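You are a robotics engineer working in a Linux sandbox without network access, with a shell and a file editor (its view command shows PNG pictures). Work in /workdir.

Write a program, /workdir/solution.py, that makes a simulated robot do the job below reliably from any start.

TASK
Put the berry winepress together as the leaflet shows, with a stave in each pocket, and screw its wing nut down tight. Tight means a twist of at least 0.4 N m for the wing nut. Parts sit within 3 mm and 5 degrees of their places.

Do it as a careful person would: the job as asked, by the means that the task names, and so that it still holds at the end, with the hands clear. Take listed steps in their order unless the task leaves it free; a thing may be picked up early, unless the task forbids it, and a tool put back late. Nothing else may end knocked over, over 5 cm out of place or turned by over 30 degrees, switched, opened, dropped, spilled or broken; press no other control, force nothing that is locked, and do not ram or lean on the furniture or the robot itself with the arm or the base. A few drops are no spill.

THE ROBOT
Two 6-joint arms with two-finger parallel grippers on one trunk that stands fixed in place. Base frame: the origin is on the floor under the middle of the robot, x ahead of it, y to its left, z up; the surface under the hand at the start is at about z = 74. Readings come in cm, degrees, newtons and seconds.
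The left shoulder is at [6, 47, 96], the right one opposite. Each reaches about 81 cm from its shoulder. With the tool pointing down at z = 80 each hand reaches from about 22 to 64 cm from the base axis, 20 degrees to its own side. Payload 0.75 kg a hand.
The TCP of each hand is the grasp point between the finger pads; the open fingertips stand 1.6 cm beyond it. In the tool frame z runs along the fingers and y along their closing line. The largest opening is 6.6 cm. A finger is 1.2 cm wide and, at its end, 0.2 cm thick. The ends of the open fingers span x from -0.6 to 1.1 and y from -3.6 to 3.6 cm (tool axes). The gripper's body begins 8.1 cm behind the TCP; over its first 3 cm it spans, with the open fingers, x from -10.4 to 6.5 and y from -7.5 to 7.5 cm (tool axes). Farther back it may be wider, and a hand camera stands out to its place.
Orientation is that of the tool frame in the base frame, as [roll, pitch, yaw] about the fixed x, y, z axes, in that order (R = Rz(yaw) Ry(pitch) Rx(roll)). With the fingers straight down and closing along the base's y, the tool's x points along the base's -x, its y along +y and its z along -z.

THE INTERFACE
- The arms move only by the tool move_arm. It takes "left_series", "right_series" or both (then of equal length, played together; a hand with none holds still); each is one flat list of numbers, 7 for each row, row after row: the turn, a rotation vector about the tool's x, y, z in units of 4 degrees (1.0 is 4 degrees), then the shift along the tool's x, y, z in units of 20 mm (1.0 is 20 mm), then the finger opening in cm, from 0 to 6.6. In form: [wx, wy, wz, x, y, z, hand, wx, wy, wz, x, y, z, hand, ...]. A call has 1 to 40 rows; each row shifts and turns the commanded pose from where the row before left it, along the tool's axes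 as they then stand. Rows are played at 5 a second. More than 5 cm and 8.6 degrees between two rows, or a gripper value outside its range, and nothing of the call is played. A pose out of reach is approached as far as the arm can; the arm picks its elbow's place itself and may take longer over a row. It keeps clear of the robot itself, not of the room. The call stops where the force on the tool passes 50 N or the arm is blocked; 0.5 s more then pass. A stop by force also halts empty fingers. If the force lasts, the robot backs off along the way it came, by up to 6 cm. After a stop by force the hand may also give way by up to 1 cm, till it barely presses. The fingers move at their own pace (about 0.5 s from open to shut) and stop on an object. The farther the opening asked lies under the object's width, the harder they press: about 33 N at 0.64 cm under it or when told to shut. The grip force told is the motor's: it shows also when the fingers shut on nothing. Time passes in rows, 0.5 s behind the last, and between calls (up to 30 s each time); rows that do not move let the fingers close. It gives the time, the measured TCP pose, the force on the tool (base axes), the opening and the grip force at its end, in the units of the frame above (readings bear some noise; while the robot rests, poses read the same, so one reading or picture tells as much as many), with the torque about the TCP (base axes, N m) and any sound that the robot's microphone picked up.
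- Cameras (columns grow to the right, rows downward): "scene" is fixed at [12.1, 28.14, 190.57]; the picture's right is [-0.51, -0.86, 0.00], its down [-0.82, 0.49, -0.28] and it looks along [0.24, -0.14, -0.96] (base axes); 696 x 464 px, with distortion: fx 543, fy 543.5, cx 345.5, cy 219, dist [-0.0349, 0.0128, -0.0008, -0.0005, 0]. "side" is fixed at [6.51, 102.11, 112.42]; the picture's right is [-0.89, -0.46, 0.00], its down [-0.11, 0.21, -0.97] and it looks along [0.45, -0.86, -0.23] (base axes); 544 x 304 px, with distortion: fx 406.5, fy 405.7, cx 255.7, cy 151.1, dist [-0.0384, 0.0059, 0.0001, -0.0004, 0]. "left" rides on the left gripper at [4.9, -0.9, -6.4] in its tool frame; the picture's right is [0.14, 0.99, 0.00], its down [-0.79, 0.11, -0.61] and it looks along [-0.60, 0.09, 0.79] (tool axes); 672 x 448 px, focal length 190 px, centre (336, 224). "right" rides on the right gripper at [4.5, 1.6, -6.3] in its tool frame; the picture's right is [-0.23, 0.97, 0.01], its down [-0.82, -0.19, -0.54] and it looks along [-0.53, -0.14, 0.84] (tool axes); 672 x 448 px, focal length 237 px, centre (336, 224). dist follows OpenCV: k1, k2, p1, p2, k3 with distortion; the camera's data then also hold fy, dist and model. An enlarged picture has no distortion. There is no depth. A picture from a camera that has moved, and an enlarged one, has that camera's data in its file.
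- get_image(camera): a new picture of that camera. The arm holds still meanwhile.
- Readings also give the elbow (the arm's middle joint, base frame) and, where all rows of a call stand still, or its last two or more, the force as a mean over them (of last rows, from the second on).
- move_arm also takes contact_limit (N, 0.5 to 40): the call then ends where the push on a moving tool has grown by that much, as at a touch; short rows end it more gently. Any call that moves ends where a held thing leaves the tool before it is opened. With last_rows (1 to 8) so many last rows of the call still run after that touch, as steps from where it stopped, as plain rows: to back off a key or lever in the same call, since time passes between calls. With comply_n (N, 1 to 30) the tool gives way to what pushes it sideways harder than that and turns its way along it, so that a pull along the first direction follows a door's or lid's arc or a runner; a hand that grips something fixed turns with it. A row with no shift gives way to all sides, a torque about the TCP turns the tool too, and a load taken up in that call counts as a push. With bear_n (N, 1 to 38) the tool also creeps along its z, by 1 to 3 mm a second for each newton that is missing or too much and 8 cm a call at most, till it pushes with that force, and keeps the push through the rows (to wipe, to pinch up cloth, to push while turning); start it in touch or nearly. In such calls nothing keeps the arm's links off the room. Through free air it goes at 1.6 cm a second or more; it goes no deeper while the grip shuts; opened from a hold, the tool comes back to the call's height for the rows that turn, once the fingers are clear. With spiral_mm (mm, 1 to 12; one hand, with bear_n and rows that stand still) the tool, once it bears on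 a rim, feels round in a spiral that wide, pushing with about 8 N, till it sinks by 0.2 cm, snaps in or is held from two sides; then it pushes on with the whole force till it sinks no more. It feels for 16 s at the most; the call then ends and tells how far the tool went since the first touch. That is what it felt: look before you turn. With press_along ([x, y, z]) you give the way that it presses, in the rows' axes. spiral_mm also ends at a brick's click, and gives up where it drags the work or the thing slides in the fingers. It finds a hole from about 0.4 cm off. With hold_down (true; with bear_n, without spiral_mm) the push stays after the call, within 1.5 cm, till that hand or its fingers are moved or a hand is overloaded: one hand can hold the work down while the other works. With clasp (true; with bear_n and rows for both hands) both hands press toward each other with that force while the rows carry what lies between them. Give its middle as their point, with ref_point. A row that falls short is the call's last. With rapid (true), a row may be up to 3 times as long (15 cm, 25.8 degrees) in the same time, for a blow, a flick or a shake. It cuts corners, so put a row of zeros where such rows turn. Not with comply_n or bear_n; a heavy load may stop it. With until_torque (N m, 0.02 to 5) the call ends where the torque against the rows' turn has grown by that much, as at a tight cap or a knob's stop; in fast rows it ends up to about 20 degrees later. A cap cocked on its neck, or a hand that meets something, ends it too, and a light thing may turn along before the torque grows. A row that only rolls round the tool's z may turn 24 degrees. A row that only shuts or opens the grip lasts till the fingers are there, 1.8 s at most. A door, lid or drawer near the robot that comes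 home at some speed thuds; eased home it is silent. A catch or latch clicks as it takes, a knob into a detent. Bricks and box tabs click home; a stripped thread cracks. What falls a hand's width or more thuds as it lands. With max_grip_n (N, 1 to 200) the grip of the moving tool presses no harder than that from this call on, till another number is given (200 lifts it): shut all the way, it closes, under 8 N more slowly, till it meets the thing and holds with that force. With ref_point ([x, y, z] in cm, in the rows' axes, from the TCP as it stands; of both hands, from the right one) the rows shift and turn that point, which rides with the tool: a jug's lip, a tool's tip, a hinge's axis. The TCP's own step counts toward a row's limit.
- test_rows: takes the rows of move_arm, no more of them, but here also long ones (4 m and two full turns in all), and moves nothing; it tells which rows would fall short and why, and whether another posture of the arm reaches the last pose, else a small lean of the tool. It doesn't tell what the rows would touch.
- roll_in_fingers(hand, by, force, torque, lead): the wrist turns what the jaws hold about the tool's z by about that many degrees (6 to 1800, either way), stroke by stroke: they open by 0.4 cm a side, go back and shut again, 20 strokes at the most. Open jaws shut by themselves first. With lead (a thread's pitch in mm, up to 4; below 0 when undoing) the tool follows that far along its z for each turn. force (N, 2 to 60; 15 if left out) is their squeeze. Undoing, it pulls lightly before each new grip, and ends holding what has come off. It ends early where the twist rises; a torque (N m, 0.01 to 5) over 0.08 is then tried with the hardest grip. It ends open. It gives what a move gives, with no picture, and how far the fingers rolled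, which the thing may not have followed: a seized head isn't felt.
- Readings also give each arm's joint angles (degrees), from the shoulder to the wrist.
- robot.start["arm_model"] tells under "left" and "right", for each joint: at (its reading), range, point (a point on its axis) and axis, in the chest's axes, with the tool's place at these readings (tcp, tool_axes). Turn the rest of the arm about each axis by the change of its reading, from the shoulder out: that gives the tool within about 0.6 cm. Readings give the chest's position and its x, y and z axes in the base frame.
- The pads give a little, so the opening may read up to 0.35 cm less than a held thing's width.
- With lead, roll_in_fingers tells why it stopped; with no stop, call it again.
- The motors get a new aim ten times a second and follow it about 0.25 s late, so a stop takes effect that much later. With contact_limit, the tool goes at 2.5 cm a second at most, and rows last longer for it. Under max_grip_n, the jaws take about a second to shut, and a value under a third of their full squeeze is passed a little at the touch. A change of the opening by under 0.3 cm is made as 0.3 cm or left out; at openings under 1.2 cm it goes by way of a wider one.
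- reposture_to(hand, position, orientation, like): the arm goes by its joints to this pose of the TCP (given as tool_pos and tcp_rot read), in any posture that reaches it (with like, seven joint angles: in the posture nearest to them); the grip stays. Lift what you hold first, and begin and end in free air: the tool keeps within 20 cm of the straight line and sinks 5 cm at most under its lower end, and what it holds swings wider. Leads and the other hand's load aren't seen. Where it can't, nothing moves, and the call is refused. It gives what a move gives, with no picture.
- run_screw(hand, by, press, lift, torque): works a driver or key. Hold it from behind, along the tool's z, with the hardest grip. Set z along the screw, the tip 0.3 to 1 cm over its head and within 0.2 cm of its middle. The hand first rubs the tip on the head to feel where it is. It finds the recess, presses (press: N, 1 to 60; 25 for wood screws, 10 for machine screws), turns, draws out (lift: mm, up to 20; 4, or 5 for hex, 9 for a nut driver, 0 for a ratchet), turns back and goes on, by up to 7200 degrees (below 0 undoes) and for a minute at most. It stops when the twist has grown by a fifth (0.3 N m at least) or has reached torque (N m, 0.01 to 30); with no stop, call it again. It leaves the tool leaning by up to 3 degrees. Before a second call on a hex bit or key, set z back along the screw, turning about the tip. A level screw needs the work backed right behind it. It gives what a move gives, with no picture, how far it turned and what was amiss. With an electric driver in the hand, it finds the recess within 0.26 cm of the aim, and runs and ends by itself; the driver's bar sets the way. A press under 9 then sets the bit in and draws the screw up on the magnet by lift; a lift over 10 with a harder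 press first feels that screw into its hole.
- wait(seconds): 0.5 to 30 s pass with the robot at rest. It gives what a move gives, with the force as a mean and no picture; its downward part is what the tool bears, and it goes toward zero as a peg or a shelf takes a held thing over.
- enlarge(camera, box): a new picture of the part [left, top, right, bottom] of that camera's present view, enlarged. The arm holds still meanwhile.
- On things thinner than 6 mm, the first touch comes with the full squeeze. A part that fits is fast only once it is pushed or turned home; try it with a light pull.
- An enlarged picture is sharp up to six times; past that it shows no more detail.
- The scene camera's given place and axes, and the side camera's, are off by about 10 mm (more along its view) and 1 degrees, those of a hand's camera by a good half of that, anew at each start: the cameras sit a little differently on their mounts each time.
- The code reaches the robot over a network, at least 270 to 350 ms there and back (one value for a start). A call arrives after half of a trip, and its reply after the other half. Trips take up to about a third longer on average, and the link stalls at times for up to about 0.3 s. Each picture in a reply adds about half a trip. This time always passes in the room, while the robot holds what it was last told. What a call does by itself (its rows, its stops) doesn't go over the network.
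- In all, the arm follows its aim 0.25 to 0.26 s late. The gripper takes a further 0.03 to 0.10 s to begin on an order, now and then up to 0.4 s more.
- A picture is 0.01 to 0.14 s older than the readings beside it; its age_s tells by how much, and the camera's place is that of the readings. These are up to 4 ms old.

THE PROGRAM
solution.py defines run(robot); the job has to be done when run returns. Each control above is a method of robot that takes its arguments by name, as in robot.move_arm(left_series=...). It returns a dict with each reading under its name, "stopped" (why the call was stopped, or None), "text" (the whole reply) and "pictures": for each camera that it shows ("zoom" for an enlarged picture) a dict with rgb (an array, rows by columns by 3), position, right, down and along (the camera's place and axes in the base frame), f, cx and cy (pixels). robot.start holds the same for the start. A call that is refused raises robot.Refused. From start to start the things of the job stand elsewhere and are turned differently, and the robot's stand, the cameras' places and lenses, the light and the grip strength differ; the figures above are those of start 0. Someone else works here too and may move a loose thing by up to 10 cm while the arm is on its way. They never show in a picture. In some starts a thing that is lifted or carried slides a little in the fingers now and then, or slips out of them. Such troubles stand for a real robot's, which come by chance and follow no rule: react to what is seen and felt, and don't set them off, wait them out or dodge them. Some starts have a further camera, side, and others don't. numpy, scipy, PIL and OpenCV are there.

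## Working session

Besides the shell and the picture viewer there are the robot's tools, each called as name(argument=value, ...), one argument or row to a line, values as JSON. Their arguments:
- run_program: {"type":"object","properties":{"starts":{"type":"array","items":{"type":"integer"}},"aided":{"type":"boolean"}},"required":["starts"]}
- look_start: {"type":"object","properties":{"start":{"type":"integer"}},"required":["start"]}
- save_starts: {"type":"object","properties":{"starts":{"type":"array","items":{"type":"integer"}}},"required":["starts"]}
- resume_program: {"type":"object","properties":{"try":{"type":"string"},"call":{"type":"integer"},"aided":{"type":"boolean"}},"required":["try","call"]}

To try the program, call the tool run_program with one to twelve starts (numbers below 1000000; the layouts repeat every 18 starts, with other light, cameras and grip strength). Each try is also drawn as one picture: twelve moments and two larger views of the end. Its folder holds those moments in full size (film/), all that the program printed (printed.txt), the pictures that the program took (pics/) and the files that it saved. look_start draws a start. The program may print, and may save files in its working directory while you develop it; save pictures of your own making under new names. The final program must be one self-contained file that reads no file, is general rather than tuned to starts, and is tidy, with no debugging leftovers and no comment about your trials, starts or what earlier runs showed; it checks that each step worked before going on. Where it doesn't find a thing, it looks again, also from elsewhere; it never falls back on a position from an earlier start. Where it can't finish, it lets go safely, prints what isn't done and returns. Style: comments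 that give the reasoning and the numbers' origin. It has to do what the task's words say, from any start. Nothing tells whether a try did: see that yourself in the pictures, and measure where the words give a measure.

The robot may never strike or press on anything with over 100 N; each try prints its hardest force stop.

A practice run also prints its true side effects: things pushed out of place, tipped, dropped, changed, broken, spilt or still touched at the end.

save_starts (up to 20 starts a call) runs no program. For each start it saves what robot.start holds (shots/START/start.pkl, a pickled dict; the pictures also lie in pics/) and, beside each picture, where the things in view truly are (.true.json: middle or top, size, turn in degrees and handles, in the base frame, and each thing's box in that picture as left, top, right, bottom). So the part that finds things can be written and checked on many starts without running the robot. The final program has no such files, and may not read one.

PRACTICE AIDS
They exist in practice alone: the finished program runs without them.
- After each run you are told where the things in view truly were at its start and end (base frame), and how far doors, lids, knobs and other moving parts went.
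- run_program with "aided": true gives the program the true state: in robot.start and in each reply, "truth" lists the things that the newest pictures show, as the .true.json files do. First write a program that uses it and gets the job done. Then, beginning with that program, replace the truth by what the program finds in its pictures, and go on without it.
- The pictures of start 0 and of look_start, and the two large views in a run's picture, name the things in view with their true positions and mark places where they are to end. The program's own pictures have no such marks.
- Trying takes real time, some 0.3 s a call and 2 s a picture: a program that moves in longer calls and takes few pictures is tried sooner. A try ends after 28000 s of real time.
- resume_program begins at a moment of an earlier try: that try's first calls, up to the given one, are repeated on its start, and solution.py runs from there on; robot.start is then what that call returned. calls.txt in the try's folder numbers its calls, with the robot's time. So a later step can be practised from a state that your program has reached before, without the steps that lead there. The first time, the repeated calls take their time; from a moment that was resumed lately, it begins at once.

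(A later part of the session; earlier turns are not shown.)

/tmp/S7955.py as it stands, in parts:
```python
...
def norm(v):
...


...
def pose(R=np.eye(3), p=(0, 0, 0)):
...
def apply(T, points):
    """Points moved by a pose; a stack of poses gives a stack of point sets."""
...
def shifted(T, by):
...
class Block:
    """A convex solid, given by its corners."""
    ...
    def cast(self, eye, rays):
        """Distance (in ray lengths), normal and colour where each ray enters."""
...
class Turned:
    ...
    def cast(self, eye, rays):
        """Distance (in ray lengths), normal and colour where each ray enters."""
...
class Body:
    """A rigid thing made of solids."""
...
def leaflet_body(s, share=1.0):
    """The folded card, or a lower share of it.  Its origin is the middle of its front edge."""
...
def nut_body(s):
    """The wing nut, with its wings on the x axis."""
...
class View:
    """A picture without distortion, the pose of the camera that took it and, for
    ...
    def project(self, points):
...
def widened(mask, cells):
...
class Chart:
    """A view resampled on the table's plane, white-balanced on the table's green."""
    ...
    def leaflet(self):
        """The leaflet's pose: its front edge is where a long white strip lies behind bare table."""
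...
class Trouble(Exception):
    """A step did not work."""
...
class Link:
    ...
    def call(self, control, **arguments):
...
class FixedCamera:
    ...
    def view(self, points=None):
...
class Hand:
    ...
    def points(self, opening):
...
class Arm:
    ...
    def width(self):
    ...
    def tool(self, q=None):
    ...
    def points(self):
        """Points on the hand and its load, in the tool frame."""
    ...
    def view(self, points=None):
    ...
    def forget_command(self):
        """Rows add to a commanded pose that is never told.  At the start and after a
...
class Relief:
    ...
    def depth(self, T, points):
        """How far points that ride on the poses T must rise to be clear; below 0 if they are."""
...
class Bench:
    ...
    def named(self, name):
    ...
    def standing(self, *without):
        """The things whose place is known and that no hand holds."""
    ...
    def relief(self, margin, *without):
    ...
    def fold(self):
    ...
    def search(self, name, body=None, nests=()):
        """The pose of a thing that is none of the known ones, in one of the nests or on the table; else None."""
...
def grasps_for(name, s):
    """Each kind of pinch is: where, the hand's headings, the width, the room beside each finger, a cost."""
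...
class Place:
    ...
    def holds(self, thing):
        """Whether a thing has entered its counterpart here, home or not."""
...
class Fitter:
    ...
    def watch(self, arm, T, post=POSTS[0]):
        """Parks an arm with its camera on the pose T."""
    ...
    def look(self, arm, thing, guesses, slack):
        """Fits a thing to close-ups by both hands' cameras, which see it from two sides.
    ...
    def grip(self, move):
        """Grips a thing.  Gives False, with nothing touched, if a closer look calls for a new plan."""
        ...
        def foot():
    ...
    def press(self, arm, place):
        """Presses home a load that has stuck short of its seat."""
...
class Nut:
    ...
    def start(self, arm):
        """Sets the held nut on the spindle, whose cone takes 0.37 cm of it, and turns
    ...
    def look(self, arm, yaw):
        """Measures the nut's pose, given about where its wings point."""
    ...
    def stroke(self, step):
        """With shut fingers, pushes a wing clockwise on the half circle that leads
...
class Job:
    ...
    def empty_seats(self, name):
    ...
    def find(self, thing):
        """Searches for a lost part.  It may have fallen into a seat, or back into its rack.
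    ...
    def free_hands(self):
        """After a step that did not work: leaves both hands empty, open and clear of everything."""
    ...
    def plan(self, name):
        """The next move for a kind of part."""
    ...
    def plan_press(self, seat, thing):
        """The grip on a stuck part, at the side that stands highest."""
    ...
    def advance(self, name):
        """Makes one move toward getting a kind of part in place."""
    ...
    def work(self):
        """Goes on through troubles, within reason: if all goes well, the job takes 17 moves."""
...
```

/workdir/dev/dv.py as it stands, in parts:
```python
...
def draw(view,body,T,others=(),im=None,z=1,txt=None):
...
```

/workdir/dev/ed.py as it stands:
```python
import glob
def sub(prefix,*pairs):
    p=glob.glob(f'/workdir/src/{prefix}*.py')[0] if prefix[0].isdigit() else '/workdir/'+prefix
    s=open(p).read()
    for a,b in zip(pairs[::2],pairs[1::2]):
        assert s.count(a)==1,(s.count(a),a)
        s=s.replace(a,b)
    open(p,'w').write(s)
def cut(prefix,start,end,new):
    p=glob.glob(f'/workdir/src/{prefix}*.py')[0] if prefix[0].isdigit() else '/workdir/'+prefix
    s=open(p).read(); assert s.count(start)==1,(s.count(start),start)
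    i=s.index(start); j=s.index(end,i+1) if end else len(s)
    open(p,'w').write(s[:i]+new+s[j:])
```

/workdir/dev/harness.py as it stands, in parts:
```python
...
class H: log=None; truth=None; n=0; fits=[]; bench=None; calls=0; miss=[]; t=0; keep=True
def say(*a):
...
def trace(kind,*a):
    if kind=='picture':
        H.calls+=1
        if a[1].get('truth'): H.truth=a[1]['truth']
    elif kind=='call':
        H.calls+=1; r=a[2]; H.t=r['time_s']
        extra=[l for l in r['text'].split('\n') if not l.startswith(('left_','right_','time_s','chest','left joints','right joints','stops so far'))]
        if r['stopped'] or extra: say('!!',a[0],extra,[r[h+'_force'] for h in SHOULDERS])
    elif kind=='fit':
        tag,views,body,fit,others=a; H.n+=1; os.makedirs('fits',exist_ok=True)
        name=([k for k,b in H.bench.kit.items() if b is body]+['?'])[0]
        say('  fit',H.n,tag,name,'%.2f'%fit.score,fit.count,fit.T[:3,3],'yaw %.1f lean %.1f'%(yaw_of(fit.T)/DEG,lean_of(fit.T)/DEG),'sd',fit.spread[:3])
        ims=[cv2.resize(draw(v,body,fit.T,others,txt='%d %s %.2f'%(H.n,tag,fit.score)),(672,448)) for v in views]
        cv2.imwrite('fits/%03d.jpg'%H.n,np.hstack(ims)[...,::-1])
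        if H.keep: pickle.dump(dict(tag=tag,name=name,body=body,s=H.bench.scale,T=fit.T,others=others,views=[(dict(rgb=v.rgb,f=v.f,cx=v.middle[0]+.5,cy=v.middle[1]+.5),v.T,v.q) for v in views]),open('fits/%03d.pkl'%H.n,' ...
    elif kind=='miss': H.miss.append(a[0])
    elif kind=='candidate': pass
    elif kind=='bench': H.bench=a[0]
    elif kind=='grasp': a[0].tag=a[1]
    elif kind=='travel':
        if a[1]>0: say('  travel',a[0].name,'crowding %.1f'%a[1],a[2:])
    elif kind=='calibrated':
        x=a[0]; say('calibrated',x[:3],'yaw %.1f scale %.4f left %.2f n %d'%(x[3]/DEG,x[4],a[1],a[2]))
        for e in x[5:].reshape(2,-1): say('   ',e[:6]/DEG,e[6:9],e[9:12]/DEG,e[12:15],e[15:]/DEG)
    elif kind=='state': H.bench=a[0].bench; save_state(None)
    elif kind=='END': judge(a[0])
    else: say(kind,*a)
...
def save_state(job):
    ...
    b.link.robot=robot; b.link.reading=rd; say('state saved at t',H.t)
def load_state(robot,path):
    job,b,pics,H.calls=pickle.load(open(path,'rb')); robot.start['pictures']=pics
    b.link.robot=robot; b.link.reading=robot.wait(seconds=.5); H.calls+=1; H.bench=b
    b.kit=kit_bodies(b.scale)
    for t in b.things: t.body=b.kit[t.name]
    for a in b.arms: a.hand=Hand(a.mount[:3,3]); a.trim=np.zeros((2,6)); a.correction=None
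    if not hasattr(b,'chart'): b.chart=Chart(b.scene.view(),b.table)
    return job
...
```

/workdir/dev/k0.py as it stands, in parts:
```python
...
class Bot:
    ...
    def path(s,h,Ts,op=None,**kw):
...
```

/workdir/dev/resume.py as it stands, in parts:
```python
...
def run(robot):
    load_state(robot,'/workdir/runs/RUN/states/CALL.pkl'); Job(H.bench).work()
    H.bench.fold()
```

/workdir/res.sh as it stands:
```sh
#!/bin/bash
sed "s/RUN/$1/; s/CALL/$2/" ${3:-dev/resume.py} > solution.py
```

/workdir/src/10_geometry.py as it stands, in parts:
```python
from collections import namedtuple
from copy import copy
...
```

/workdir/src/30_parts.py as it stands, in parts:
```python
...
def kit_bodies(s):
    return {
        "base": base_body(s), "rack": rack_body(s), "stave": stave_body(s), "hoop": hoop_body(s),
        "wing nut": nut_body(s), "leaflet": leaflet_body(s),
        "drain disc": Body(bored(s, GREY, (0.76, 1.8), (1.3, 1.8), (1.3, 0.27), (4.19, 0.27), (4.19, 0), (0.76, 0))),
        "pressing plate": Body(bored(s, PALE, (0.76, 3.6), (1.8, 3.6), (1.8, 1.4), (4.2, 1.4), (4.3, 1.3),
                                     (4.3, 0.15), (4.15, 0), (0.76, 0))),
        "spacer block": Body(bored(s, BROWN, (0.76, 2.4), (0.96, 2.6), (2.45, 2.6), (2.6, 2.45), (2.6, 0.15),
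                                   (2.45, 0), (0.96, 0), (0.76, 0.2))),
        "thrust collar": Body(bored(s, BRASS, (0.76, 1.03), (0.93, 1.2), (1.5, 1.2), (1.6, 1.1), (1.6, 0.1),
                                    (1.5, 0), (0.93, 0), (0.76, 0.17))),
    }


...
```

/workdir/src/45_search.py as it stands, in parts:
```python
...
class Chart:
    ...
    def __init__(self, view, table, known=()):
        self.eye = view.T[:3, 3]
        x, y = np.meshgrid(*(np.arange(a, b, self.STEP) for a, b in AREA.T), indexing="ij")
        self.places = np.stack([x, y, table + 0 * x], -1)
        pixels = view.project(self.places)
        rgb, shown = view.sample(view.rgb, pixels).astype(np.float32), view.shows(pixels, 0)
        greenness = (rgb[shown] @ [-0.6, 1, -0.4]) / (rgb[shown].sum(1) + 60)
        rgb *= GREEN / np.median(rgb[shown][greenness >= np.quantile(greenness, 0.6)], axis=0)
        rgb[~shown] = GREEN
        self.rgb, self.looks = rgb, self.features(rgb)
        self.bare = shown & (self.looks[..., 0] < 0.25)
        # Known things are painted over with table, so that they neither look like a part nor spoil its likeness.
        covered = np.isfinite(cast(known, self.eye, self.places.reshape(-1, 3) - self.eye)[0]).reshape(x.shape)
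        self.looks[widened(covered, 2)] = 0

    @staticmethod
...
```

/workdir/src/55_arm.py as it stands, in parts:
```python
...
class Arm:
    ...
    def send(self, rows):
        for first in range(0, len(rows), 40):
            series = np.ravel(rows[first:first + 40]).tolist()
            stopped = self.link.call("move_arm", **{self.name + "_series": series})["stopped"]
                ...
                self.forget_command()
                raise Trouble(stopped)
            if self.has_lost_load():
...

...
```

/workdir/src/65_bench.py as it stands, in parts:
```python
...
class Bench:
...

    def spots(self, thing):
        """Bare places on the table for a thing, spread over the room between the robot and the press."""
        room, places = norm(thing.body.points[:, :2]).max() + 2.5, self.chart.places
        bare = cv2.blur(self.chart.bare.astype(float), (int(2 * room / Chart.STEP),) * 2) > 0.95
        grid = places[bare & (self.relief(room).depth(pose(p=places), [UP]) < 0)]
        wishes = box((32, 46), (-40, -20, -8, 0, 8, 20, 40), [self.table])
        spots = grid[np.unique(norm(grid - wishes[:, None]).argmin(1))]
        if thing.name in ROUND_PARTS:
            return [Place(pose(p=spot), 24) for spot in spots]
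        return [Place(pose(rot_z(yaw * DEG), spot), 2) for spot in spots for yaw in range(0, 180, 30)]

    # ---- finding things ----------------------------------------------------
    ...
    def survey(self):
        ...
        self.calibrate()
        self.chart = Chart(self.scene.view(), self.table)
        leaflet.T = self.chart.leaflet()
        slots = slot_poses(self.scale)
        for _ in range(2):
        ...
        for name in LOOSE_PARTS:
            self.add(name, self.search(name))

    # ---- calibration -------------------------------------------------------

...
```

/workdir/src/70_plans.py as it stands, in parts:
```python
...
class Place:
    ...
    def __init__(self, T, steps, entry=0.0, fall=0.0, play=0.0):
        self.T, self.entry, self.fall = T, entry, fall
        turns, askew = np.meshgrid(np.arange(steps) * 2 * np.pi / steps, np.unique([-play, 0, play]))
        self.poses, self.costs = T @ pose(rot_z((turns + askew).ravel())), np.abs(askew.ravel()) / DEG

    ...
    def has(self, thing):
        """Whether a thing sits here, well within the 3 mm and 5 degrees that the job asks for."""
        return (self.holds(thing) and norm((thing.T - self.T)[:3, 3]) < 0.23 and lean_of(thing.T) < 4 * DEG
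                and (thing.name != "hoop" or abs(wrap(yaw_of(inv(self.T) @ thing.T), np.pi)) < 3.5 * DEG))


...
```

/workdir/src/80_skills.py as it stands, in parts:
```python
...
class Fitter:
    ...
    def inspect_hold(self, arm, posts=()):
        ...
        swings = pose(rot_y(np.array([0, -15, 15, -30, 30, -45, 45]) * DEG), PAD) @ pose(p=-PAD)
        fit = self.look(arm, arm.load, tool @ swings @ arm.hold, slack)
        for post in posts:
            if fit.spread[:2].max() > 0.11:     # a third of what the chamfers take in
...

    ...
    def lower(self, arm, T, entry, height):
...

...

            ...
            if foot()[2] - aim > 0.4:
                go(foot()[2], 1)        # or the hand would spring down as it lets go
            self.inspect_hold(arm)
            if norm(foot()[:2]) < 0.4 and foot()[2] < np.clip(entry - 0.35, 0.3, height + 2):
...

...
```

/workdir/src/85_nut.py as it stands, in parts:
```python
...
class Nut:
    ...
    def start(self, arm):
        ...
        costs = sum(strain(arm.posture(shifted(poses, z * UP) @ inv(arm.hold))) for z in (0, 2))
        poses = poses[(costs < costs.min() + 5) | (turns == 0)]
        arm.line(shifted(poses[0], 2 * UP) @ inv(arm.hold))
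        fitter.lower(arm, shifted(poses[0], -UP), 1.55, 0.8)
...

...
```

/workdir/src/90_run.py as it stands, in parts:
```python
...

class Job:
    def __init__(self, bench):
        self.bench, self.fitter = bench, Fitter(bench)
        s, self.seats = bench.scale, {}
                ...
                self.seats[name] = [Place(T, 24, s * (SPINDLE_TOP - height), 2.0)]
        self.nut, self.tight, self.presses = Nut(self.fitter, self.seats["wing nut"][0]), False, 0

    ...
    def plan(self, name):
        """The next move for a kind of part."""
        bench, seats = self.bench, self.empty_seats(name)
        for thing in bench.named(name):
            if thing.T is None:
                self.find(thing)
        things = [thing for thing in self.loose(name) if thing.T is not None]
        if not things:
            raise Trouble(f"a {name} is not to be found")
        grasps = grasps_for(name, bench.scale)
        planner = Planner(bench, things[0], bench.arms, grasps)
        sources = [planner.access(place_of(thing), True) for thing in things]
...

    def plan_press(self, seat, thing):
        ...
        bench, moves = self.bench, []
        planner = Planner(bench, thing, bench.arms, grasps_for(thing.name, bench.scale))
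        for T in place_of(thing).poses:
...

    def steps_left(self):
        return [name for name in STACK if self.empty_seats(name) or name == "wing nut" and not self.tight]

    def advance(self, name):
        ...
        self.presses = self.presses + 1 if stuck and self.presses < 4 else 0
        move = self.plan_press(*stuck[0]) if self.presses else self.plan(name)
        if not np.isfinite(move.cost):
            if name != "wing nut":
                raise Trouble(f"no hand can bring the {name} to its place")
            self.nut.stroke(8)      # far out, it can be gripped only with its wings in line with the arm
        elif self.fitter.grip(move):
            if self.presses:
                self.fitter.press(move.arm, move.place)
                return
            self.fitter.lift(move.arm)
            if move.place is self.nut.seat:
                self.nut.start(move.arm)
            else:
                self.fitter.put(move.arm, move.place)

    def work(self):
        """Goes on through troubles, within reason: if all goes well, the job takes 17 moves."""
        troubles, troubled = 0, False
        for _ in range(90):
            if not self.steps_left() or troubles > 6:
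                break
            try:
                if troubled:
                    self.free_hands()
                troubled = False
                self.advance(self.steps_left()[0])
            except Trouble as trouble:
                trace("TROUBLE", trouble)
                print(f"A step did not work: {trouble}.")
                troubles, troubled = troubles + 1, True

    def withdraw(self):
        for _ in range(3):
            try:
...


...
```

```bash
cd /workdir && python - <<'E'
import sys; sys.path.insert(0,'dev')
from ed import *
sub('85','''        poses = poses[(costs < costs.min() + 5) | (turns == 0)]
''','''        stretches = np.cumsum(costs > costs[turns == 0] + 3)       # counts up at each pose that strains the arm
        poses = poses[(stretches == stretches[turns == 0]) & (costs < costs[turns == 0] + 3) | (turns == 0)]
''')
sub('85','''        stretches = np.cumsum(costs > costs[turns == 0] + 3)       # counts up at each pose that strains the arm
        poses = poses[(stretches == stretches[turns == 0]) & (costs < costs[turns == 0] + 3) | (turns == 0)]
''','''        easy = (costs < min(costs[turns == 0]) + 4) | (turns == 0)
        stretches = np.cumsum(~easy)
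        poses = poses[easy & (stretches == stretches[turns == 0])]
''')
cut('65','    def spots(self, thing):','        if thing.name in ROUND_PARTS:','''    def spots(self, thing):
        """Free places on the table for a thing, spread over the room between the robot and
        the press.  They have 1.5 cm of room all round, and 3.5 cm where that is to be had."""
        places = self.chart.places
        free = cv2.medianBlur(self.chart.top.astype(np.uint8), 5)
        free[self.relief(CELL).depth(pose(p=places), [0.1 * UP]) > 0] = 0
        room = cv2.distanceTransform(free, cv2.DIST_L2, 5) * Chart.STEP - norm(thing.body.points[:, :2]).max()
        grid, cramped = places[room > 1.5], 4 * np.maximum(3.5 - room[room > 1.5], 0)
        wishes = box((32, 46), (-40, -20, -8, 0, 8, 20, 40), [self.table])
        spots = grid[np.unique((norm(grid - wishes[:, None]) + cramped).argmin(1))]
''')
sub('65','''        self.chart = Chart(self.scene.view(), self.table)
        leaflet.T = self.chart.leaflet()
''','''        view = self.scene.view()
        leaflet.T = Chart(view, self.table).leaflet()
''','''            self.add(name, self.search(name))
''','''            self.add(name, self.search(name))
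        self.chart = Chart(view, self.table, [(thing.body, thing.T) for thing in self.standing()])
''')
sub('45','''        self.looks[widened(covered, 2)] = 0
''','''        covered = widened(covered, 2)
        self.looks[covered] = 0
        self.top = self.bare | covered      # where there is table
''')
sub('80','''        fit = self.look(arm, arm.load, tool @ swings @ arm.hold, slack)
''','''        guesses = np.vstack([shifted(tool @ swings @ arm.hold, -sunk * UP) for sunk in (0, 0.7, 1.4, 2.1)])
        fit = self.look(arm, arm.load, guesses, slack)
''','''                go(foot()[2], 1)        # or the hand would spring down as it lets go
''','''                go(foot()[2] - 0.25, 1)     # or the hand would spring down as it lets go
''')
sub('70','''        self.T, self.entry, self.fall = T, entry, fall
''','''        self.T, self.entry, self.fall = T, entry, fall
        self.within = 0.18      # a part that is home is seen up to 0.15 cm off
''','''"""Whether a thing sits here, well within the 3 mm and 5 degrees that the job asks for."""
        return (self.holds(thing) and norm((thing.T - self.T)[:3, 3]) < 0.23 and''','''"""Whether a thing sits here, closer than the 3 mm and 5 degrees that the job asks for."""
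        return (self.holds(thing) and norm((thing.T - self.T)[:3, 3]) < self.within and''')
sub('90','''        move = self.plan_press(*stuck[0]) if self.presses else self.plan(name)
''','''        move = self.plan_press(*stuck[0]) if self.presses else self.plan(name)
        move.place.within = max(move.place.within, 0.18 + 0.025 * self.presses)
''')
E
cat > dev/t_72.py <<'E'
from harness import *
import glob
ims=[]
for n in (4,9,16,21):
    d=pickle.load(open(f'/workdir/runs/038_start29/fits/{n:03d}.pkl','rb')); v=View(*d['views'][0])
    sp=Body(Block(box((-10.6,-8.1),(-.35,.35),(3.6,4.3)),STEEL))
    im=draw(v,sp,d['T'],z=2); c=(v.project(apply(d['T'],[-9.5,0,3.5]))*2).astype(int); im=np.pad(im,((150,150),(150,150),(0,0)))
    ims.append(im[c[1]+30:c[1]+270,c[0]+30:c[0]+270])
cv2.imwrite('/tmp/a.png',np.hstack([i for i in ims if i.shape[:2]==(240,240)])[...,::-1])
E
cd dev && python t_72.py
```

```text
(no output)
```

View /tmp/a.png

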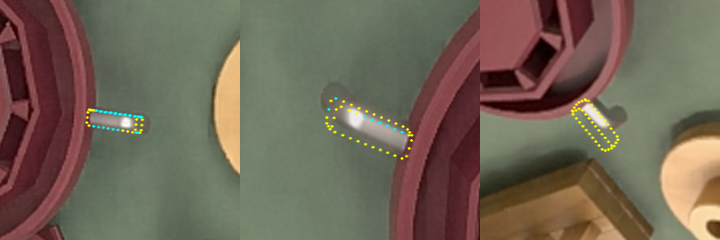

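```bash
cd /workdir && python - <<'E'
import sys; sys.path.insert(0,'dev')
from ed import *
sub('30','''        "wing nut": nut_body(s), "leaflet": leaflet_body(s),
''','''        "wing nut": nut_body(s), "leaflet": leaflet_body(s),
        "spout": Body(Block(s * box((-11, -TRAY_RADIUS), (-0.4, 0.4), (2.6, 4.3)), GREY)),      # from the base's origin
''')
sub('65','''        view = self.scene.view()
        leaflet.T =''','''        self.add("spout", self.base.T)
        view = self.scene.view()
        leaflet.T =''')
sub('90','''    def steps_left(self):''','''    def review(self):
        """Looks at whether all staves still stand in their pockets, as the hoop will hide them."""
        for arm in self.bench.arms:
            self.fitter.watch(arm, self.seats["hoop"][0].T)
        for stave in self.bench.named("stave"):
            T, stave.T = stave.T, None
            fit = self.fitter.look(arm, stave, shifted(T, np.outer([0, 1, 2], UP)), [0.1, 0.1, 0.5, 0.02, 0.02, 0.02])
            stave.T = T if norm((fit.T - T)[:3, 3]) < 0.3 else fit.T      # it was measured from closer by

    def steps_left(self):''','''        move = self.plan_press(*stuck[0])''','''        if name == "hoop" and not stuck:
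            self.review()
            name = self.steps_left()[0]
        move = self.plan_press(*stuck[0])''')
cut('90','    def work(self):','    def withdraw','''    def work(self):
        """Goes on through troubles, within reason: if all goes well, the job takes 17 moves."""
        troubles, troubled = Counter(), False
        for _ in range(100):
            stage = sum(len(self.empty_seats(name)) for name in STACK)
            if not self.steps_left() or troubles[stage] > 7:
                break
            try:
                if troubled:
                    self.free_hands()
                troubled = False
                self.advance(self.steps_left()[0])
            except SETBACKS as trouble:
                trace("TROUBLE", trouble)
                print(f"A step did not work: {trouble}.")
                troubles[stage], troubled = troubles[stage] + 1, True

''')
sub('90','''            except Trouble as trouble:
                print(f"The hands''','''            except SETBACKS as trouble:
                print(f"The hands''','''        except Trouble as trouble:
            print(f"The survey''','''        except SETBACKS as trouble:
            print(f"The survey''','''

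class Job:''','''
# A picture or a plan with nothing usable in it can make the arithmetic fail; that is met like any other trouble.
SETBACKS = (Trouble, ArithmeticError, IndexError, ValueError, cv2.error)


class Job:''')
sub('10','from collections import namedtuple','from collections import Counter, namedtuple')
sub('55','''                raise Trouble(stopped)''','''                raise Trouble(stopped.split(";")[0])''')
sub('dev/harness.py',"    elif kind=='END'","    elif kind=='TROUBLE' and not isinstance(a[0],Trouble): say('TROUBLE Error',traceback.format_exc())\n    elif kind=='END'",
"    if not hasattr(b,'chart'): b.chart=Chart(b.scene.view(),b.table)","""    if not hasattr(b.chart,'top'):
        import glob; b0=pickle.load(open(min(glob.glob(os.path.dirname(path)+'/*.pkl'),key=lambda p:int(os.path.basename(p)[:-4])),'rb'))[1]; upgrade(b0); b.chart=b0.chart; b.add('spout',b.base.T)""",
"def load_state","""def upgrade(b):
    c=b.chart; c.top=c.bare|widened(np.isfinite(cast([(t.body,t.T) for t in b.standing()],c.eye,c.places.reshape(-1,3)-c.eye)[0]).reshape(c.bare.shape),2)
def load_state""")
E
cat > solution.py <<'E'
import sys; sys.path.insert(0,'/workdir/dev')
from harness import *
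@guarded
def run(robot):
    load_state(robot,'/workdir/runs/038_start44/states/454.pkl'); J=Job(H.bench); b=H.bench
    st=b.named('stave'); Ts=[t.T for t in st]; named=b.named
    for t,T in zip(st,Ts):
        b.named=lambda n:[t]
        try: J.review()
        except Trouble as e: say(e)
        t.T=T
E
```

```text
(no output)
```

resume_program(
  try="038_start44",
  call=454,
)

```text
start 44: the program ran to its end; ended at 1041 s after 0 calls; force stops 0; side effects: none; picture: runs/041_start44/film.png
truly, at the start (base frame, cm): stave middle [38.8, 39.3, 78.7], turned 80.0 degrees; stave middle [38.1, 35.3, 78.7], turned -97.0 degrees; stave middle [37.5, 31.3, 78.7], turned 80.0 degrees; stave middle [36.8, 27.3, 78.7], turned 80.0 degrees; stave middle [36.1, 23.3, 78.7], turned 80.0 degrees; stave middle [34.1, -1.4, 78.7], turned -128.0 degrees; stave middle [31.4, -4.4, 78.7], turned 49.0 degrees; stave middle [28.7, -7.5, 78.7], turned 49.0 degrees; stave middle [26.0, -10.5, 78.7], turned 49.0 degrees; stave middle [23.3, -13.6, 78.7], turned -128.0 degrees; drain disc middle [52.5, 41.5, 74.7], turned 3.0 degrees; pressing plate middle [35.0, 13.1, 75.6], turned 89.0 degrees; spacer block middle [69.1, -22.9, 75.1], turned 39.0 degrees; thrust collar middle [25.5, -37.2, 74.4], turned 147.0 degrees; hoop middle [56.3, 24.1, 75.6], turned 154.0 degrees; wing nut middle [39.9, -49.1, 75.5], turned 135.0 degrees
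truly, at the end (base frame, cm): stave middle [51.8, 0.4, 81.3], turned 94.0 degrees; stave middle [44.8, 4.7, 81.3], turned -157.0 degrees; stave middle [50.6, 3.3, 81.3], turned -49.0 degrees; stave middle [41.7, -0.3, 81.3], turned -86.0 degrees; stave middle [47.9, 4.9, 81.3], turned -14.0 degrees; stave middle [51.1, -2.6, 81.3], turned -122.0 degrees; stave middle [48.7, -4.7, 81.3], turned 22.0 degrees; stave middle [47.1, 54.0, 74.3], turned 8.0 degrees; stave middle [45.5, -4.9, 81.3], turned 165.0 degrees; stave middle [42.8, -3.2, 81.3], turned 130.0 degrees; drain disc middle [46.7, 0.1, 80.4], turned 20.0 degrees; pressing plate middle [35.0, 13.1, 75.6], turned 89.0 degrees; spacer block middle [69.1, -22.9, 75.1], turned 39.0 degrees; thrust collar middle [25.5, -37.2, 74.4], turned 147.0 degrees; hoop middle [43.6, 51.9, 76.1], turned -2.0 degrees; wing nut middle [39.9, -49.1, 75.5], turned 135.0 degrees
EXC                                    ~~~~^^^^^^^^^^^
FileNotFoundError: [Errno 2] No such file or directory: '/workdir/runs/038_start44/states/454.pkl'
```

```bash
cd /workdir && cut -c1-110 runs/041_start44/trace.txt | head -20
```

```text
[0] Traceback (most recent call last):
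  File "/workdir/dev/harness.py", line 71, in run
    try: f(robot)
         ~^^^^^^^
  File "solution.py", line 5, in run
    load_state(robot,'/workdir/runs/038_start44/states/454.pkl'); J=Job(H.bench); b=H.bench
    ~~~~~~~~~~^^^^^^^^^^^^^^^^^^^^^^^^^^^^^^^^^^^^^^^^^^^^^^^^^^
  File "/workdir/dev/harness.py", line 61, in load_state
    job,b,pics,H.calls=pickle.load(open(path,'rb')); robot.start['pictures']=pics
                                   ~~~~^^^^^^^^^^^
FileNotFoundError: [Errno 2] No such file or directory: '/workdir/runs/038_start44/states/454.pkl'
```

```bash
cd /workdir && sed -i 's/454/443/' solution.py && cat >> solution.py <<'E'
    b.named=named; adv=J.advance
    def advance(name):
        if name=='pressing plate': raise KeyError
        adv(name)
    J.advance=advance; J.work()
E
```

```text
(no output)
```

resume_program(
  try="038_start44",
  call=443,
)

```text
start 44: the program ran to its end; ended at 1207 s after 133 calls; force stops 0; side effects: hb hoop is still touched; picture: runs/042_start44/film.png
truly, at the start (base frame, cm): stave middle [38.8, 39.3, 78.7], turned 80.0 degrees; stave middle [38.1, 35.3, 78.7], turned -97.0 degrees; stave middle [37.5, 31.3, 78.7], turned 80.0 degrees; stave middle [36.8, 27.3, 78.7], turned 80.0 degrees; stave middle [36.1, 23.3, 78.7], turned 80.0 degrees; stave middle [34.1, -1.4, 78.7], turned -128.0 degrees; stave middle [31.4, -4.4, 78.7], turned 49.0 degrees; stave middle [28.7, -7.5, 78.7], turned 49.0 degrees; stave middle [26.0, -10.5, 78.7], turned 49.0 degrees; stave middle [23.3, -13.6, 78.7], turned -128.0 degrees; drain disc middle [52.5, 41.5, 74.7], turned 3.0 degrees; pressing plate middle [35.0, 13.1, 75.6], turned 89.0 degrees; spacer block middle [69.1, -22.9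, 75.1], turned 39.0 degrees; thrust collar middle [25.5, -37.2, 74.4], turned 147.0 degrees; hoop middle [56.3, 24.1, 75.6], turned 154.0 degrees; wing nut middle [39.9, -49.1, 75.5], turned 135.0 degrees
truly, at the end (base frame, cm): stave middle [51.8, 0.4, 81.3], turned 94.0 degrees; stave middle [44.8, 4.7, 81.3], turned -157.0 degrees; stave middle [50.6, 3.3, 81.3], turned -49.0 degrees; stave middle [41.7, -0.3, 81.3], turned -86.0 degrees; stave middle [47.9, 4.9, 81.3], turned -14.0 degrees; stave middle [51.1, -2.6, 81.3], turned -122.0 degrees; stave middle [48.7, -4.7, 81.3], turned 22.0 degrees; stave middle [47.7, 54.1, 74.3], turned 7.0 degrees; stave middle [45.5, -4.9, 81.3], turned 165.0 degrees; stave middle [42.8, -3.2, 81.3], turned 130.0 degrees; drain disc middle [46.7, 0.1, 80.4], turned 20.0 degrees; pressing plate middle [35.0, 13.1, 75.6], turned 89.0 degrees; spacer block middle [69.1, -22.9, 75.1], turned 39.0 degrees; thrust collar middle [25.5, -37.2, 74.4], turned 147.0 degrees; hoop middle [45.9, 51.2, 76.1], turned 11.0 degrees; wing nut middle [39.9, -49.1, 75.5], turned 135.0 degrees
A step did not work: the stave is not seen where it should be.
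A step did not work: something is in the left hand's way.
A step did not work: something is in the left hand's way.
A step did not work: something is in the left hand's way.
A step did not work: something is in the left hand's way.
A step did not work: something is in the left hand's way.
A step did not work: something is in the left hand's way.
A step did not work: something is in the left hand's way.
A step did not work: something is in the left hand's way.
```

```bash
cd /workdir && grep -v anchor runs/042_start44/trace.txt | cut -c1-100 | head -11; grep -E "PLAN|TROUBLE|gripped|sits|take" runs/042_start44/trace.txt | cut -c1-100 | head -30
```

```text
[450]   fit 3 look stave 0.92 73 [43.47 -2.65 77.42] yaw -49.1 lean 0.3 sd [0.06 0.08 0.04]
[452]   fit 4 look stave 0.82 120 [46.16 -4.32 77.41] yaw -13.7 lean 0.3 sd [0.05 0.07 0.04]
[454]   fit 5 look stave 0.29 114 [43.03  3.3  78.45] yaw 59.4 lean 0.3 sd [0.08 0.06 0.12]
[456]   fit 6 look stave 0.91 96 [49.36 -3.99 77.41] yaw 23.2 lean 0.1 sd [0.06 0.07 0.05]
[458]   fit 7 look stave 0.88 98 [51.73 -1.89 77.44] yaw 59.1 lean 0.5 sd [0.08 0.07 0.04]
[460]   fit 8 look stave 0.93 74 [48.5   5.6  77.41] yaw -13.7 lean 0.7 sd [0.06 0.07 0.04]
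[462]   fit 9 look stave 0.96 76 [42.25  0.24 77.41] yaw -85.4 lean 0.4 sd [0.08 0.05 0.04]
[464]   fit 10 look stave 0.87 99 [51.27  4.   77.42] yaw -48.6 lean 0.3 sd [0.07 0.06 0.04]
[466]   fit 11 look stave 0.70 135 [45.4   5.38 77.41] yaw 22.3 lean 0.3 sd [0.06 0.08 0.04]
[468]   fit 12 look stave 0.95 55 [52.45  1.11 77.42] yaw -85.5 lean 0.3 sd [0.08 0.08 0.04]
[468] state saved at t 1025.4
[488] PLAN stave 4 6.9 left (90, 24, 0, 2.4, 1) 
[493] TROUBLE the stave is not seen where it should be
[511] PLAN stave 4 9.4 left (90, 55, 0, 2.4, 4) 
[517]   fit 37 take stave 0.46 118 [47.67 50.64 74.37] yaw 8.0 lean 90.0 sd [0.05 0.06 0.05]
[520] TROUBLE something is in the left hand's way
[523] PLAN stave 4 9.4 left (90, 55, 0, 2.4, 4) 
[525]   fit 38 take stave 0.57 80 [47.76 50.63 74.37] yaw 8.3 lean 90.0 sd [0.05 0.06 0.05]
[528] TROUBLE something is in the left hand's way
[531] PLAN stave 4 9.4 left (90, 55, 0, 2.4, 4) 
[533]   fit 39 take stave 0.62 80 [47.84 50.64 74.36] yaw 8.2 lean 90.0 sd [0.05 0.06 0.05]
[536] TROUBLE something is in the left hand's way
[539] PLAN stave 4 9.4 left (90, 55, 0, 2.4, 4) 
[541]   fit 40 take stave 0.65 80 [47.91 50.67 74.35] yaw 8.1 lean 90.0 sd [0.05 0.06 0.05]
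[544] TROUBLE something is in the left hand's way
[547] PLAN stave 4 9.4 left (90, 55, 0, 2.4, 4) 
[549]   fit 41 take stave 0.61 80 [47.98 50.7  74.35] yaw 7.9 lean 90.0 sd [0.05 0.06 0.05]
[552] TROUBLE something is in the left hand's way
[555] PLAN stave 4 9.4 left (90, 55, 0, 2.4, 4) 
[557]   fit 42 take stave 0.62 80 [48.07 50.72 74.36] yaw 7.8 lean 90.0 sd [0.05 0.06 0.05]
[560] TROUBLE something is in the left hand's way
[563] PLAN stave 4 9.4 left (90, 55, 0, 2.4, 4) 
[565]   fit 43 take stave 0.62 80 [48.14 50.73 74.36] yaw 7.8 lean 90.0 sd [0.05 0.06 0.05]
[568] TROUBLE something is in the left hand's way
[571] PLAN stave 4 9.4 left (90, 55, 0, 2.4, 4) 
[573]   fit 44 take stave 0.60 80 [48.2  50.76 74.36] yaw 7.6 lean 90.0 sd [0.05 0.06 0.05]
[576] TROUBLE something is in the left hand's way
```

```bash
cd /workdir && python - <<'E'
import sys; sys.path.insert(0,'dev')
from ed import *
sub('90','''            stave.T = T if norm((fit.T - T)[:3, 3]) < 0.3 else fit.T      # it was measured from closer by
''','''            if fit.score > FOUND:
                stave.T = T if norm((fit.T - T)[:3, 3]) < 0.3 else fit.T      # it was measured from closer by
''','''        for thing in bench.named(name):
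            if thing.T is None:
                self.find(thing)
''','''        for thing in bench.things:
            if thing.T is None and thing.name in STACK:
                self.find(thing)
''','''        bench, seats = self.bench, self.empty_seats(name)
        for thing in''','''        bench, seats, grasps = self.bench, self.empty_seats(name), self.grasps[name]
        for thing in''','''        grasps = grasps_for(name, bench.scale)
''','','''grasps_for(thing.name, bench.scale))''','self.grasps[thing.name])',
'''        self.nut, self.tight,''','''        self.grasps = {name: grasps_for(name, s) for name in STACK}
        self.nut, self.tight,''')
cut('90','''            self.nut.stroke(8) ''','    def work','''            self.nut.stroke(8)      # far out, it can be gripped only with its wings in line with the arm
            return
        try:
            self.carry_out(move)
        except Trouble:
            move.grasp.cost += 1.5      # so that a grasp which keeps failing gives way to another
            raise

    def carry_out(self, move):
        if not self.fitter.grip(move):
            return
        if self.presses:
            return self.fitter.press(move.arm, move.place)
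        self.fitter.lift(move.arm)
        if move.place is self.nut.seat:
            return self.nut.start(move.arm)
        self.fitter.put(move.arm, move.place)

''')
E
cat >> dev/harness.py <<'E'
H.drop_at=None
def with_drops(when):
    """when(thing) gives the delay after which a lifted thing is let slip, or None"""
    send0,lift0=Arm.send,Fitter.lift
    def lift(self,arm):
        d=when(arm.load); H.drop_at=None if d is None else H.t+d
        lift0(self,arm)
    def send(self,rows):
        if self.load is not None and H.drop_at is not None:
            k=max(int((H.drop_at-H.t-.5)/.2),0)
            if k<len(rows):
                H.drop_at=None; w=min(self.width()+.7,WIDE); rows=rows+[[0]*7]*2
                rows=rows[:k]+[r[:6]+[w] for r in rows[k:k+2]]+[[0]*6+[w]]*3
                self.link.call('move_arm',**{self.name+'_series':np.ravel(rows).tolist()})
                say('INJECT',self.load.name,(self.tool()@self.hold)[:3,3]); self.forget_command(); self.opening=w
                self.grasp=copy(self.grasp); self.grasp.width=99
                raise Trouble('injected')
        send0(self,rows)
    Arm.send,Fitter.lift=send,lift
def true_of(name,b):
    return [t for t in H.truth if t['name']==name]
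E
cat > dev/droptest.py <<'E'
import sys; sys.path.insert(0,'/workdir/dev')
from harness import *
@guarded
def run(robot):
    load_state(robot,'/workdir/runs/RUN/states/CALL.pkl'); J=Job(H.bench); b=H.bench; rng=np.random.default_rng(CALL)
    with_drops(lambda t:rng.uniform(3.8,6.0)); names=list(STACK)[2:]
    for name in names*5:
        t=b.named(name)[0]
        if name not in names: continue
        for _ in range(3):
            try:
                m=J.plan(name)
                if np.isfinite(m.cost): J.carry_out(m)
            except Trouble as e:
                say('TROUBLE',e); J.free_hands()
                if t.T is None: break
        if t.T is not None: say('RES',name,'not dropped'); names.remove(name); continue
        save_state(None); n=H.calls; J.find(t); b.fold(); b.scene.view(); tr=true_of(name,b)
        h=tr and tr[0]['centre'][2]-b.table-t.body.centre[2]
        say('RES',n,name,tr and np.array(tr[0]['centre'][:2]),tr and 'h %.1f tilt %d'%(h,tr[0]['tilt']),None if t.T is None or not tr else apply(t.T,t.body.centre)-tr[0]['centre'])
        if t.T is None or not tr or h>.5 or tr[0]['tilt']>5:
            names.remove(name)
            if not tr: b.things.remove(t)
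            else: t.T=pose(p=np.array(tr[0]['centre'])-t.body.centre)
E
./res.sh 038_start29 424 dev/droptest.py
```

```text
(no output)
```

resume_program(
  try="038_start29",
  call=424,
  aided=true,
)

```text
start 29: the program ran to its end; ended at 983 s after 1 calls; force stops 0; side effects: none; picture: runs/043_start29/film.png
truly, at the start (base frame, cm): stave middle [45.7, 29.0, 77.9], turned 84.0 degrees; stave middle [45.2, 25.2, 77.9], turned 83.0 degrees; stave middle [44.8, 21.4, 77.9], turned 83.0 degrees; stave middle [44.3, 17.5, 77.9], turned 83.0 degrees; stave middle [43.9, 13.7, 77.9], turned 83.0 degrees; stave middle [47.2, -13.8, 77.9], turned 105.0 degrees; stave middle [48.2, -17.5, 77.9], turned 105.0 degrees; stave middle [49.2, -21.2, 77.9], turned 105.0 degrees; stave middle [50.1, -25.0, 77.9], turned 105.0 degrees; stave middle [51.1, -28.7, 77.9], turned 105.0 degrees; drain disc middle [63.3, -23.1, 74.2], turned 29.0 degrees; pressing plate middle [41.2, 4.1, 75.0], turned -127.0 degrees; spacer block middle [56.4, 45.7, 74.6], turned 59.0 degrees; thrust collar middle [49.7, -43.1, 73.9], turned 162.0 degrees; hoop middle [65.7, 14.7, 75.0], turned -167.0 degrees; wing nut middle [42.4, -39.3, 74.9], turned -116.0 degrees
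truly, at the end (base frame, cm): stave middle [54.9, 0.4, 80.4], turned 138.0 degrees; stave middle [61.4, 7.6, 80.4], turned 138.0 degrees; stave middle [58.7, 8.8, 80.4], turned 174.0 degrees; stave middle [53.5, 3.0, 80.4], turned 102.0 degrees; stave middle [55.8, 8.2, 80.4], turned 30.0 degrees; stave middle [62.9, 5.0, 80.4], turned 102.0 degrees; stave middle [60.6, -0.1, 80.4], turned 30.0 degrees; stave middle [53.8, 6.0, 80.4], turned -114.0 degrees; stave middle [57.7, -0.7, 80.4], turned -6.0 degrees; stave middle [62.5, 2.1, 80.4], turned 66.0 degrees; drain disc middle [58.2, 4.1, 79.6], turned -7.0 degrees; pressing plate middle [41.2, 4.1, 75.0], turned -127.0 degrees; spacer block middle [56.4, 45.7, 74.6], turned 59.0 degrees; thrust collar middle [49.7, -43.1, 73.9], turned 162.0 degrees; hoop middle [65.7, 14.7, 75.0], turned -167.0 degrees; wing nut middle [42.4, -39.3, 74.9], turned -116.0 degrees
EXC                                                                                     ^^^^
NameError: name 'CALL' is not defined. Did you mean: 'CELL'?
```

```bash
cd /workdir && grep -E "RES|INJECT|TROUBLE" runs/043_start29/trace.txt | grep -v injected | cut -d' ' -f2- | sed 's/INJECT [a-z ]*//' | tr '\n' ' ' | sed 's/\] \[/]\n[/g' | cut -c1-130 | head -30
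```

```text
(no output)
```

```bash
cd /workdir && sed -i 's#s/CALL/$2/#s/CALL/$2/g#' res.sh && ./res.sh 038_start29 424 dev/droptest.py
```

```text
(no output)
```

resume_program(
  try="038_start29",
  call=424,
  aided=true,
)

```text
start 29: the program ran to its end; ended at 2525 s after 620 calls; force stops 1, the hardest at 50 N; side effects: none; picture: runs/044_start29/film.png
truly, at the start (base frame, cm): stave middle [45.7, 29.0, 77.9], turned 84.0 degrees; stave middle [45.2, 25.2, 77.9], turned 83.0 degrees; stave middle [44.8, 21.4, 77.9], turned 83.0 degrees; stave middle [44.3, 17.5, 77.9], turned 83.0 degrees; stave middle [43.9, 13.7, 77.9], turned 83.0 degrees; stave middle [47.2, -13.8, 77.9], turned 105.0 degrees; stave middle [48.2, -17.5, 77.9], turned 105.0 degrees; stave middle [49.2, -21.2, 77.9], turned 105.0 degrees; stave middle [50.1, -25.0, 77.9], turned 105.0 degrees; stave middle [51.1, -28.7, 77.9], turned 105.0 degrees; drain disc middle [63.3, -23.1, 74.2], turned 29.0 degrees; pressing plate middle [41.2, 4.1, 75.0], turned -127.0 degrees; spacer block middle [56.4, 45.7, 74.6], turned 59.0 degrees; thrust collar middle [49.7, -43.1, 73.9], turned 162.0 degrees; hoop middle [65.7, 14.7, 75.0], turned -167.0 degrees; wing nut middle [42.4, -39.3, 74.9], turned -116.0 degrees
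truly, at the end (base frame, cm): stave middle [54.9, 0.4, 80.4], turned 138.0 degrees; stave middle [61.4, 7.6, 80.4], turned 138.0 degrees; stave middle [58.7, 8.8, 80.4], turned 174.0 degrees; stave middle [53.5, 3.0, 80.4], turned 102.0 degrees; stave middle [55.8, 8.2, 80.4], turned 30.0 degrees; stave middle [62.9, 5.0, 80.4], turned 102.0 degrees; stave middle [60.6, -0.1, 80.4], turned 30.0 degrees; stave middle [53.8, 6.0, 80.4], turned -114.0 degrees; stave middle [57.7, -0.7, 80.4], turned -6.0 degrees; stave middle [62.5, 2.1, 80.4], turned 66.0 degrees; drain disc middle [58.2, 4.1, 79.6], turned -7.0 degrees; pressing plate middle [45.0, 0.6, 75.0], turned -134.0 degrees; spacer block middle [69.5, 41.9, 74.6], turned 101.0 degrees; thrust collar middle [59.2, -33.1, 73.9], turned 141.0 degrees; hoop middle [63.1, 17.0, 75.0], turned -157.0 degrees; wing nut middle [54.1, -36.8, 74.8], turned -111.0 degrees
```

```bash
cd /workdir && cat > dr.sh <<'E'
#!/bin/bash
grep -E "RES|INJECT|TROUBLE" runs/$1*/trace.txt | grep -v injected | cut -d' ' -f2- | awk '/INJECT/{sub(/INJECT [a-z ]*/,""); p=$0; next}{print p,$0; p=""}' | tr -s ' ' | cut -c1-120 | head -${2:-30}
E
chmod +x dr.sh; ./dr.sh 044
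```

```text
[65.12 15.76 74.74] RES 440 hoop [65.1 16.1] h -0.1 tilt 0 [-0.09 -0.44 0.15]
[41.54 2.75 79.47] RES 463 pressing plate [41.3 3.9] h -0.1 tilt 0 [-0.13 -0.21 0.15]
 TROUBLE the spacer block was no longer in its place
[65.47 50.28 80.36] RES 503 spacer block [64.1 50.6] h -0.1 tilt 0 [ 0.15 -0.35 0.07]
[ 53.61 -40.61 78.67] RES 533 thrust collar [ 52.5 -41.3] h -0.1 tilt 0 [-0.42 -0.24 0.09]
[ 45.98 -33.36 79.07] RES 558 wing nut [ 44.4 -36. ] h -0.2 tilt 0 [-0.42 -0.28 0.16]
[64.96 15.99 79.03] RES 582 hoop [64.6 16.5] h -0.1 tilt 0 [-0.08 -0.44 0.15]
[46.07 0.89 88.79] RES 605 pressing plate [44.3 1.9] h -0.1 tilt 0 [-0.18 -0.18 0.15]
[65.67 48.84 80.89] RES 628 spacer block [65.9 51. ] h -0.1 tilt 0 [ 0.08 -0.43 0.07]
[ 56.29 -36.93 79.33] RES 652 thrust collar [ 55.2 -39. ] h -0.1 tilt 0 [-0.4 -0.3 0.09]
[ 47.24 -34.5 79.12] RES 677 wing nut [ 54.1 -37.2] h -0.3 tilt 90 None
[64.54 16.17 77.09] RES 749 hoop [63.9 16.7] h -0.1 tilt 0 [-0.06 -0.38 0.15]
[46.68 0.79 86.4 ] RES 774 pressing plate [44.5 1.2] h -0.1 tilt 0 [-0.18 -0.2 0.15]
[66.81 50.96 79.14] RES 800 spacer block [64.4 50.4] h -0.1 tilt 0 [ 0.15 -0.41 0.07]
[ 58.53 -36.39 81.73] RES 833 thrust collar [ 58.5 -37. ] h -0.1 tilt 0 [-0.44 -0.31 0.09]
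[64.36 16.36 82.49] RES 862 hoop [63.3 16.8] h -0.1 tilt 0 [-0.06 -0.39 0.15]
[44.63 0.37 83.05] RES 888 pressing plate [44.7 1.1] h -0.1 tilt 0 [-0.17 -0.27 0.15]
[67.17 42.12 82.6 ] RES 911 spacer block [68.2 41.9] h -0.1 tilt 0 [ 0.1 -0.42 0.07]
[ 56.55 -30.81 78.71] RES 935 thrust collar [ 58.2 -33. ] h -0.1 tilt 0 [-0.34 -0.29 0.09]
[64.06 16.53 82.14] RES 961 hoop [63.1 17. ] h -0.1 tilt 0 [-0.15 -0.41 0.15]
[44.55 0.37 81.69] RES 985 pressing plate [45. 0.6] h -0.1 tilt 0 [-0.17 -0.21 0.15]
[69.75 41.56 81.03] RES 1010 spacer block [69.5 41.9] h -0.1 tilt 0 [ 0.03 -0.43 0.07]
[ 59.06 -32.67 81.42] RES 1036 thrust collar [ 59.2 -33.1] h -0.1 tilt 0 [-0.38 -0.28 0.09]
```

```bash
cd /workdir && for s in 23 33 55 34; do echo $s $(grep -m1 "PLAN hoop" runs/038_start$s/trace.txt | cut -c1-6); done; sed -i 's/uniform(3.8,6.0)/uniform(4.5,6.8)/; s/names\*5/names*4/' dev/droptest.py; n=$(grep -m1 "PLAN hoop" runs/038_start34/trace.txt | cut -c2-4); ./res.sh 038_start34 $n dev/droptest.py
```

```text
23 [435]
33 [386]
55 [413]
34 [422]
```

resume_program(
  try="038_start34",
  call=422,
  aided=true,
)

```text
start 34: the program ran to its end; ended at 2219 s after 498 calls; force stops 0; side effects: hb press collar was dropped, not set down; hb hoop was dropped, not set down; hb press plate was dropped, not set down; picture: runs/045_start34/film.png
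truly, at the start (base frame, cm): stave middle [48.4, 26.5, 78.9], turned 100.0 degrees; stave middle [49.0, 22.9, 78.9], turned 97.0 degrees; stave middle [49.7, 19.2, 78.9], turned 100.0 degrees; stave middle [50.4, 15.6, 78.9], turned 100.0 degrees; stave middle [51.0, 11.9, 78.9], turned 100.0 degrees; stave middle [36.1, -10.6, 78.9], turned 80.0 degrees; stave middle [35.5, -14.2, 78.9], turned 80.0 degrees; stave middle [34.8, -17.9, 78.9], turned 80.0 degrees; stave middle [34.1, -21.6, 78.9], turned 80.0 degrees; stave middle [33.5, -25.2, 78.9], turned -103.0 degrees; drain disc middle [50.2, 42.2, 75.3], turned 151.0 degrees; pressing plate middle [64.2, 37.4, 76.1], turned 44.0 degrees; spacer block middle [37.0, 8.0, 75.6], turned -93.0 degrees; thrust collar middle [23.7, -20.3, 75.0], turned -168.0 degrees; hoop middle [46.1, -28.2, 76.1], turned 33.0 degrees; wing nut middle [38.8, -42.2, 76.0], turned -21.0 degrees
truly, at the end (base frame, cm):
```

```bash
cd /workdir && ./dr.sh 045; ./res.sh 038_start33 386 dev/droptest.py
```

```text
[ 52.35 -16.51 90.25] RES 439 hoop [ 51.4 -19.7] h -0.1 tilt 0 [ 0.33 -0.33 0.09]
 TROUBLE stopped in row 1 (left hand): the held thing left the tool
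 RES 463 pressing plate [64.1 37.5] h -0.1 tilt 0 [ 0.62 -0.39 0.09]
[44.57 4.31 88.68] RES 485 spacer block [44.1 5.4] h -0.1 tilt 0 [ 0.49 -0.33 0.12]
 TROUBLE the thrust collar was no longer in its place
[33.21 -8.01 81.95] RES 521 thrust collar [29.4 -9.1] h -0.1 tilt 0 [ 0.4 -0.23 0.07]
[ 44.98 -39.47 80.88] RES 545 wing nut [ 43.6 -43.2] h -0.1 tilt 0 [ 0.28 -0.29 0.11]
[54.8 -8.41 93.9 ] RES 569 hoop [ 51.4 -19.7] h -0.1 tilt 0 [8.19 4.29 0.09]
[65.95 33.74 83.07] RES 598 pressing plate [64.1 37.5] h -0.1 tilt 0 [ 1.99 -0.49 0.09]
[49.12 0.14 91.26] RES 623 spacer block [44.1 5.4] h -0.1 tilt 0 None
[41.28 -5.19 85.81] RES 693 thrust collar [29.4 -9.1] h -0.1 tilt 0 [9.26 2.25 0.07]
[ 55.12 -28.92 85.1 ] RES 716 wing nut [ 43.6 -43.2] h -0.1 tilt 0 None
 TROUBLE the hoop was no longer in its place
 TROUBLE the hoop was no longer in its place
 TROUBLE the hoop was no longer in its place
 RES hoop not dropped
[64.71 19.22 87.94] RES 841 pressing plate [64.1 37.5] h -0.1 tilt 0 [ 0.32 -16.95 0.09]
[49.14 -4.25 92.3 ] RES 864 thrust collar [29.4 -9.1] h -0.1 tilt 0 [11.38 0.23 0.07]
[59.53 6.42 90.64] RES 889 pressing plate [64.1 37.5] h -0.1 tilt 0 [ -3.61 -28.47 0.09]
[43.57 -6.39 89.48] RES 912 thrust collar [29.4 -9.1] h -0.1 tilt 0 [13.2 2.56 0.07]
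```

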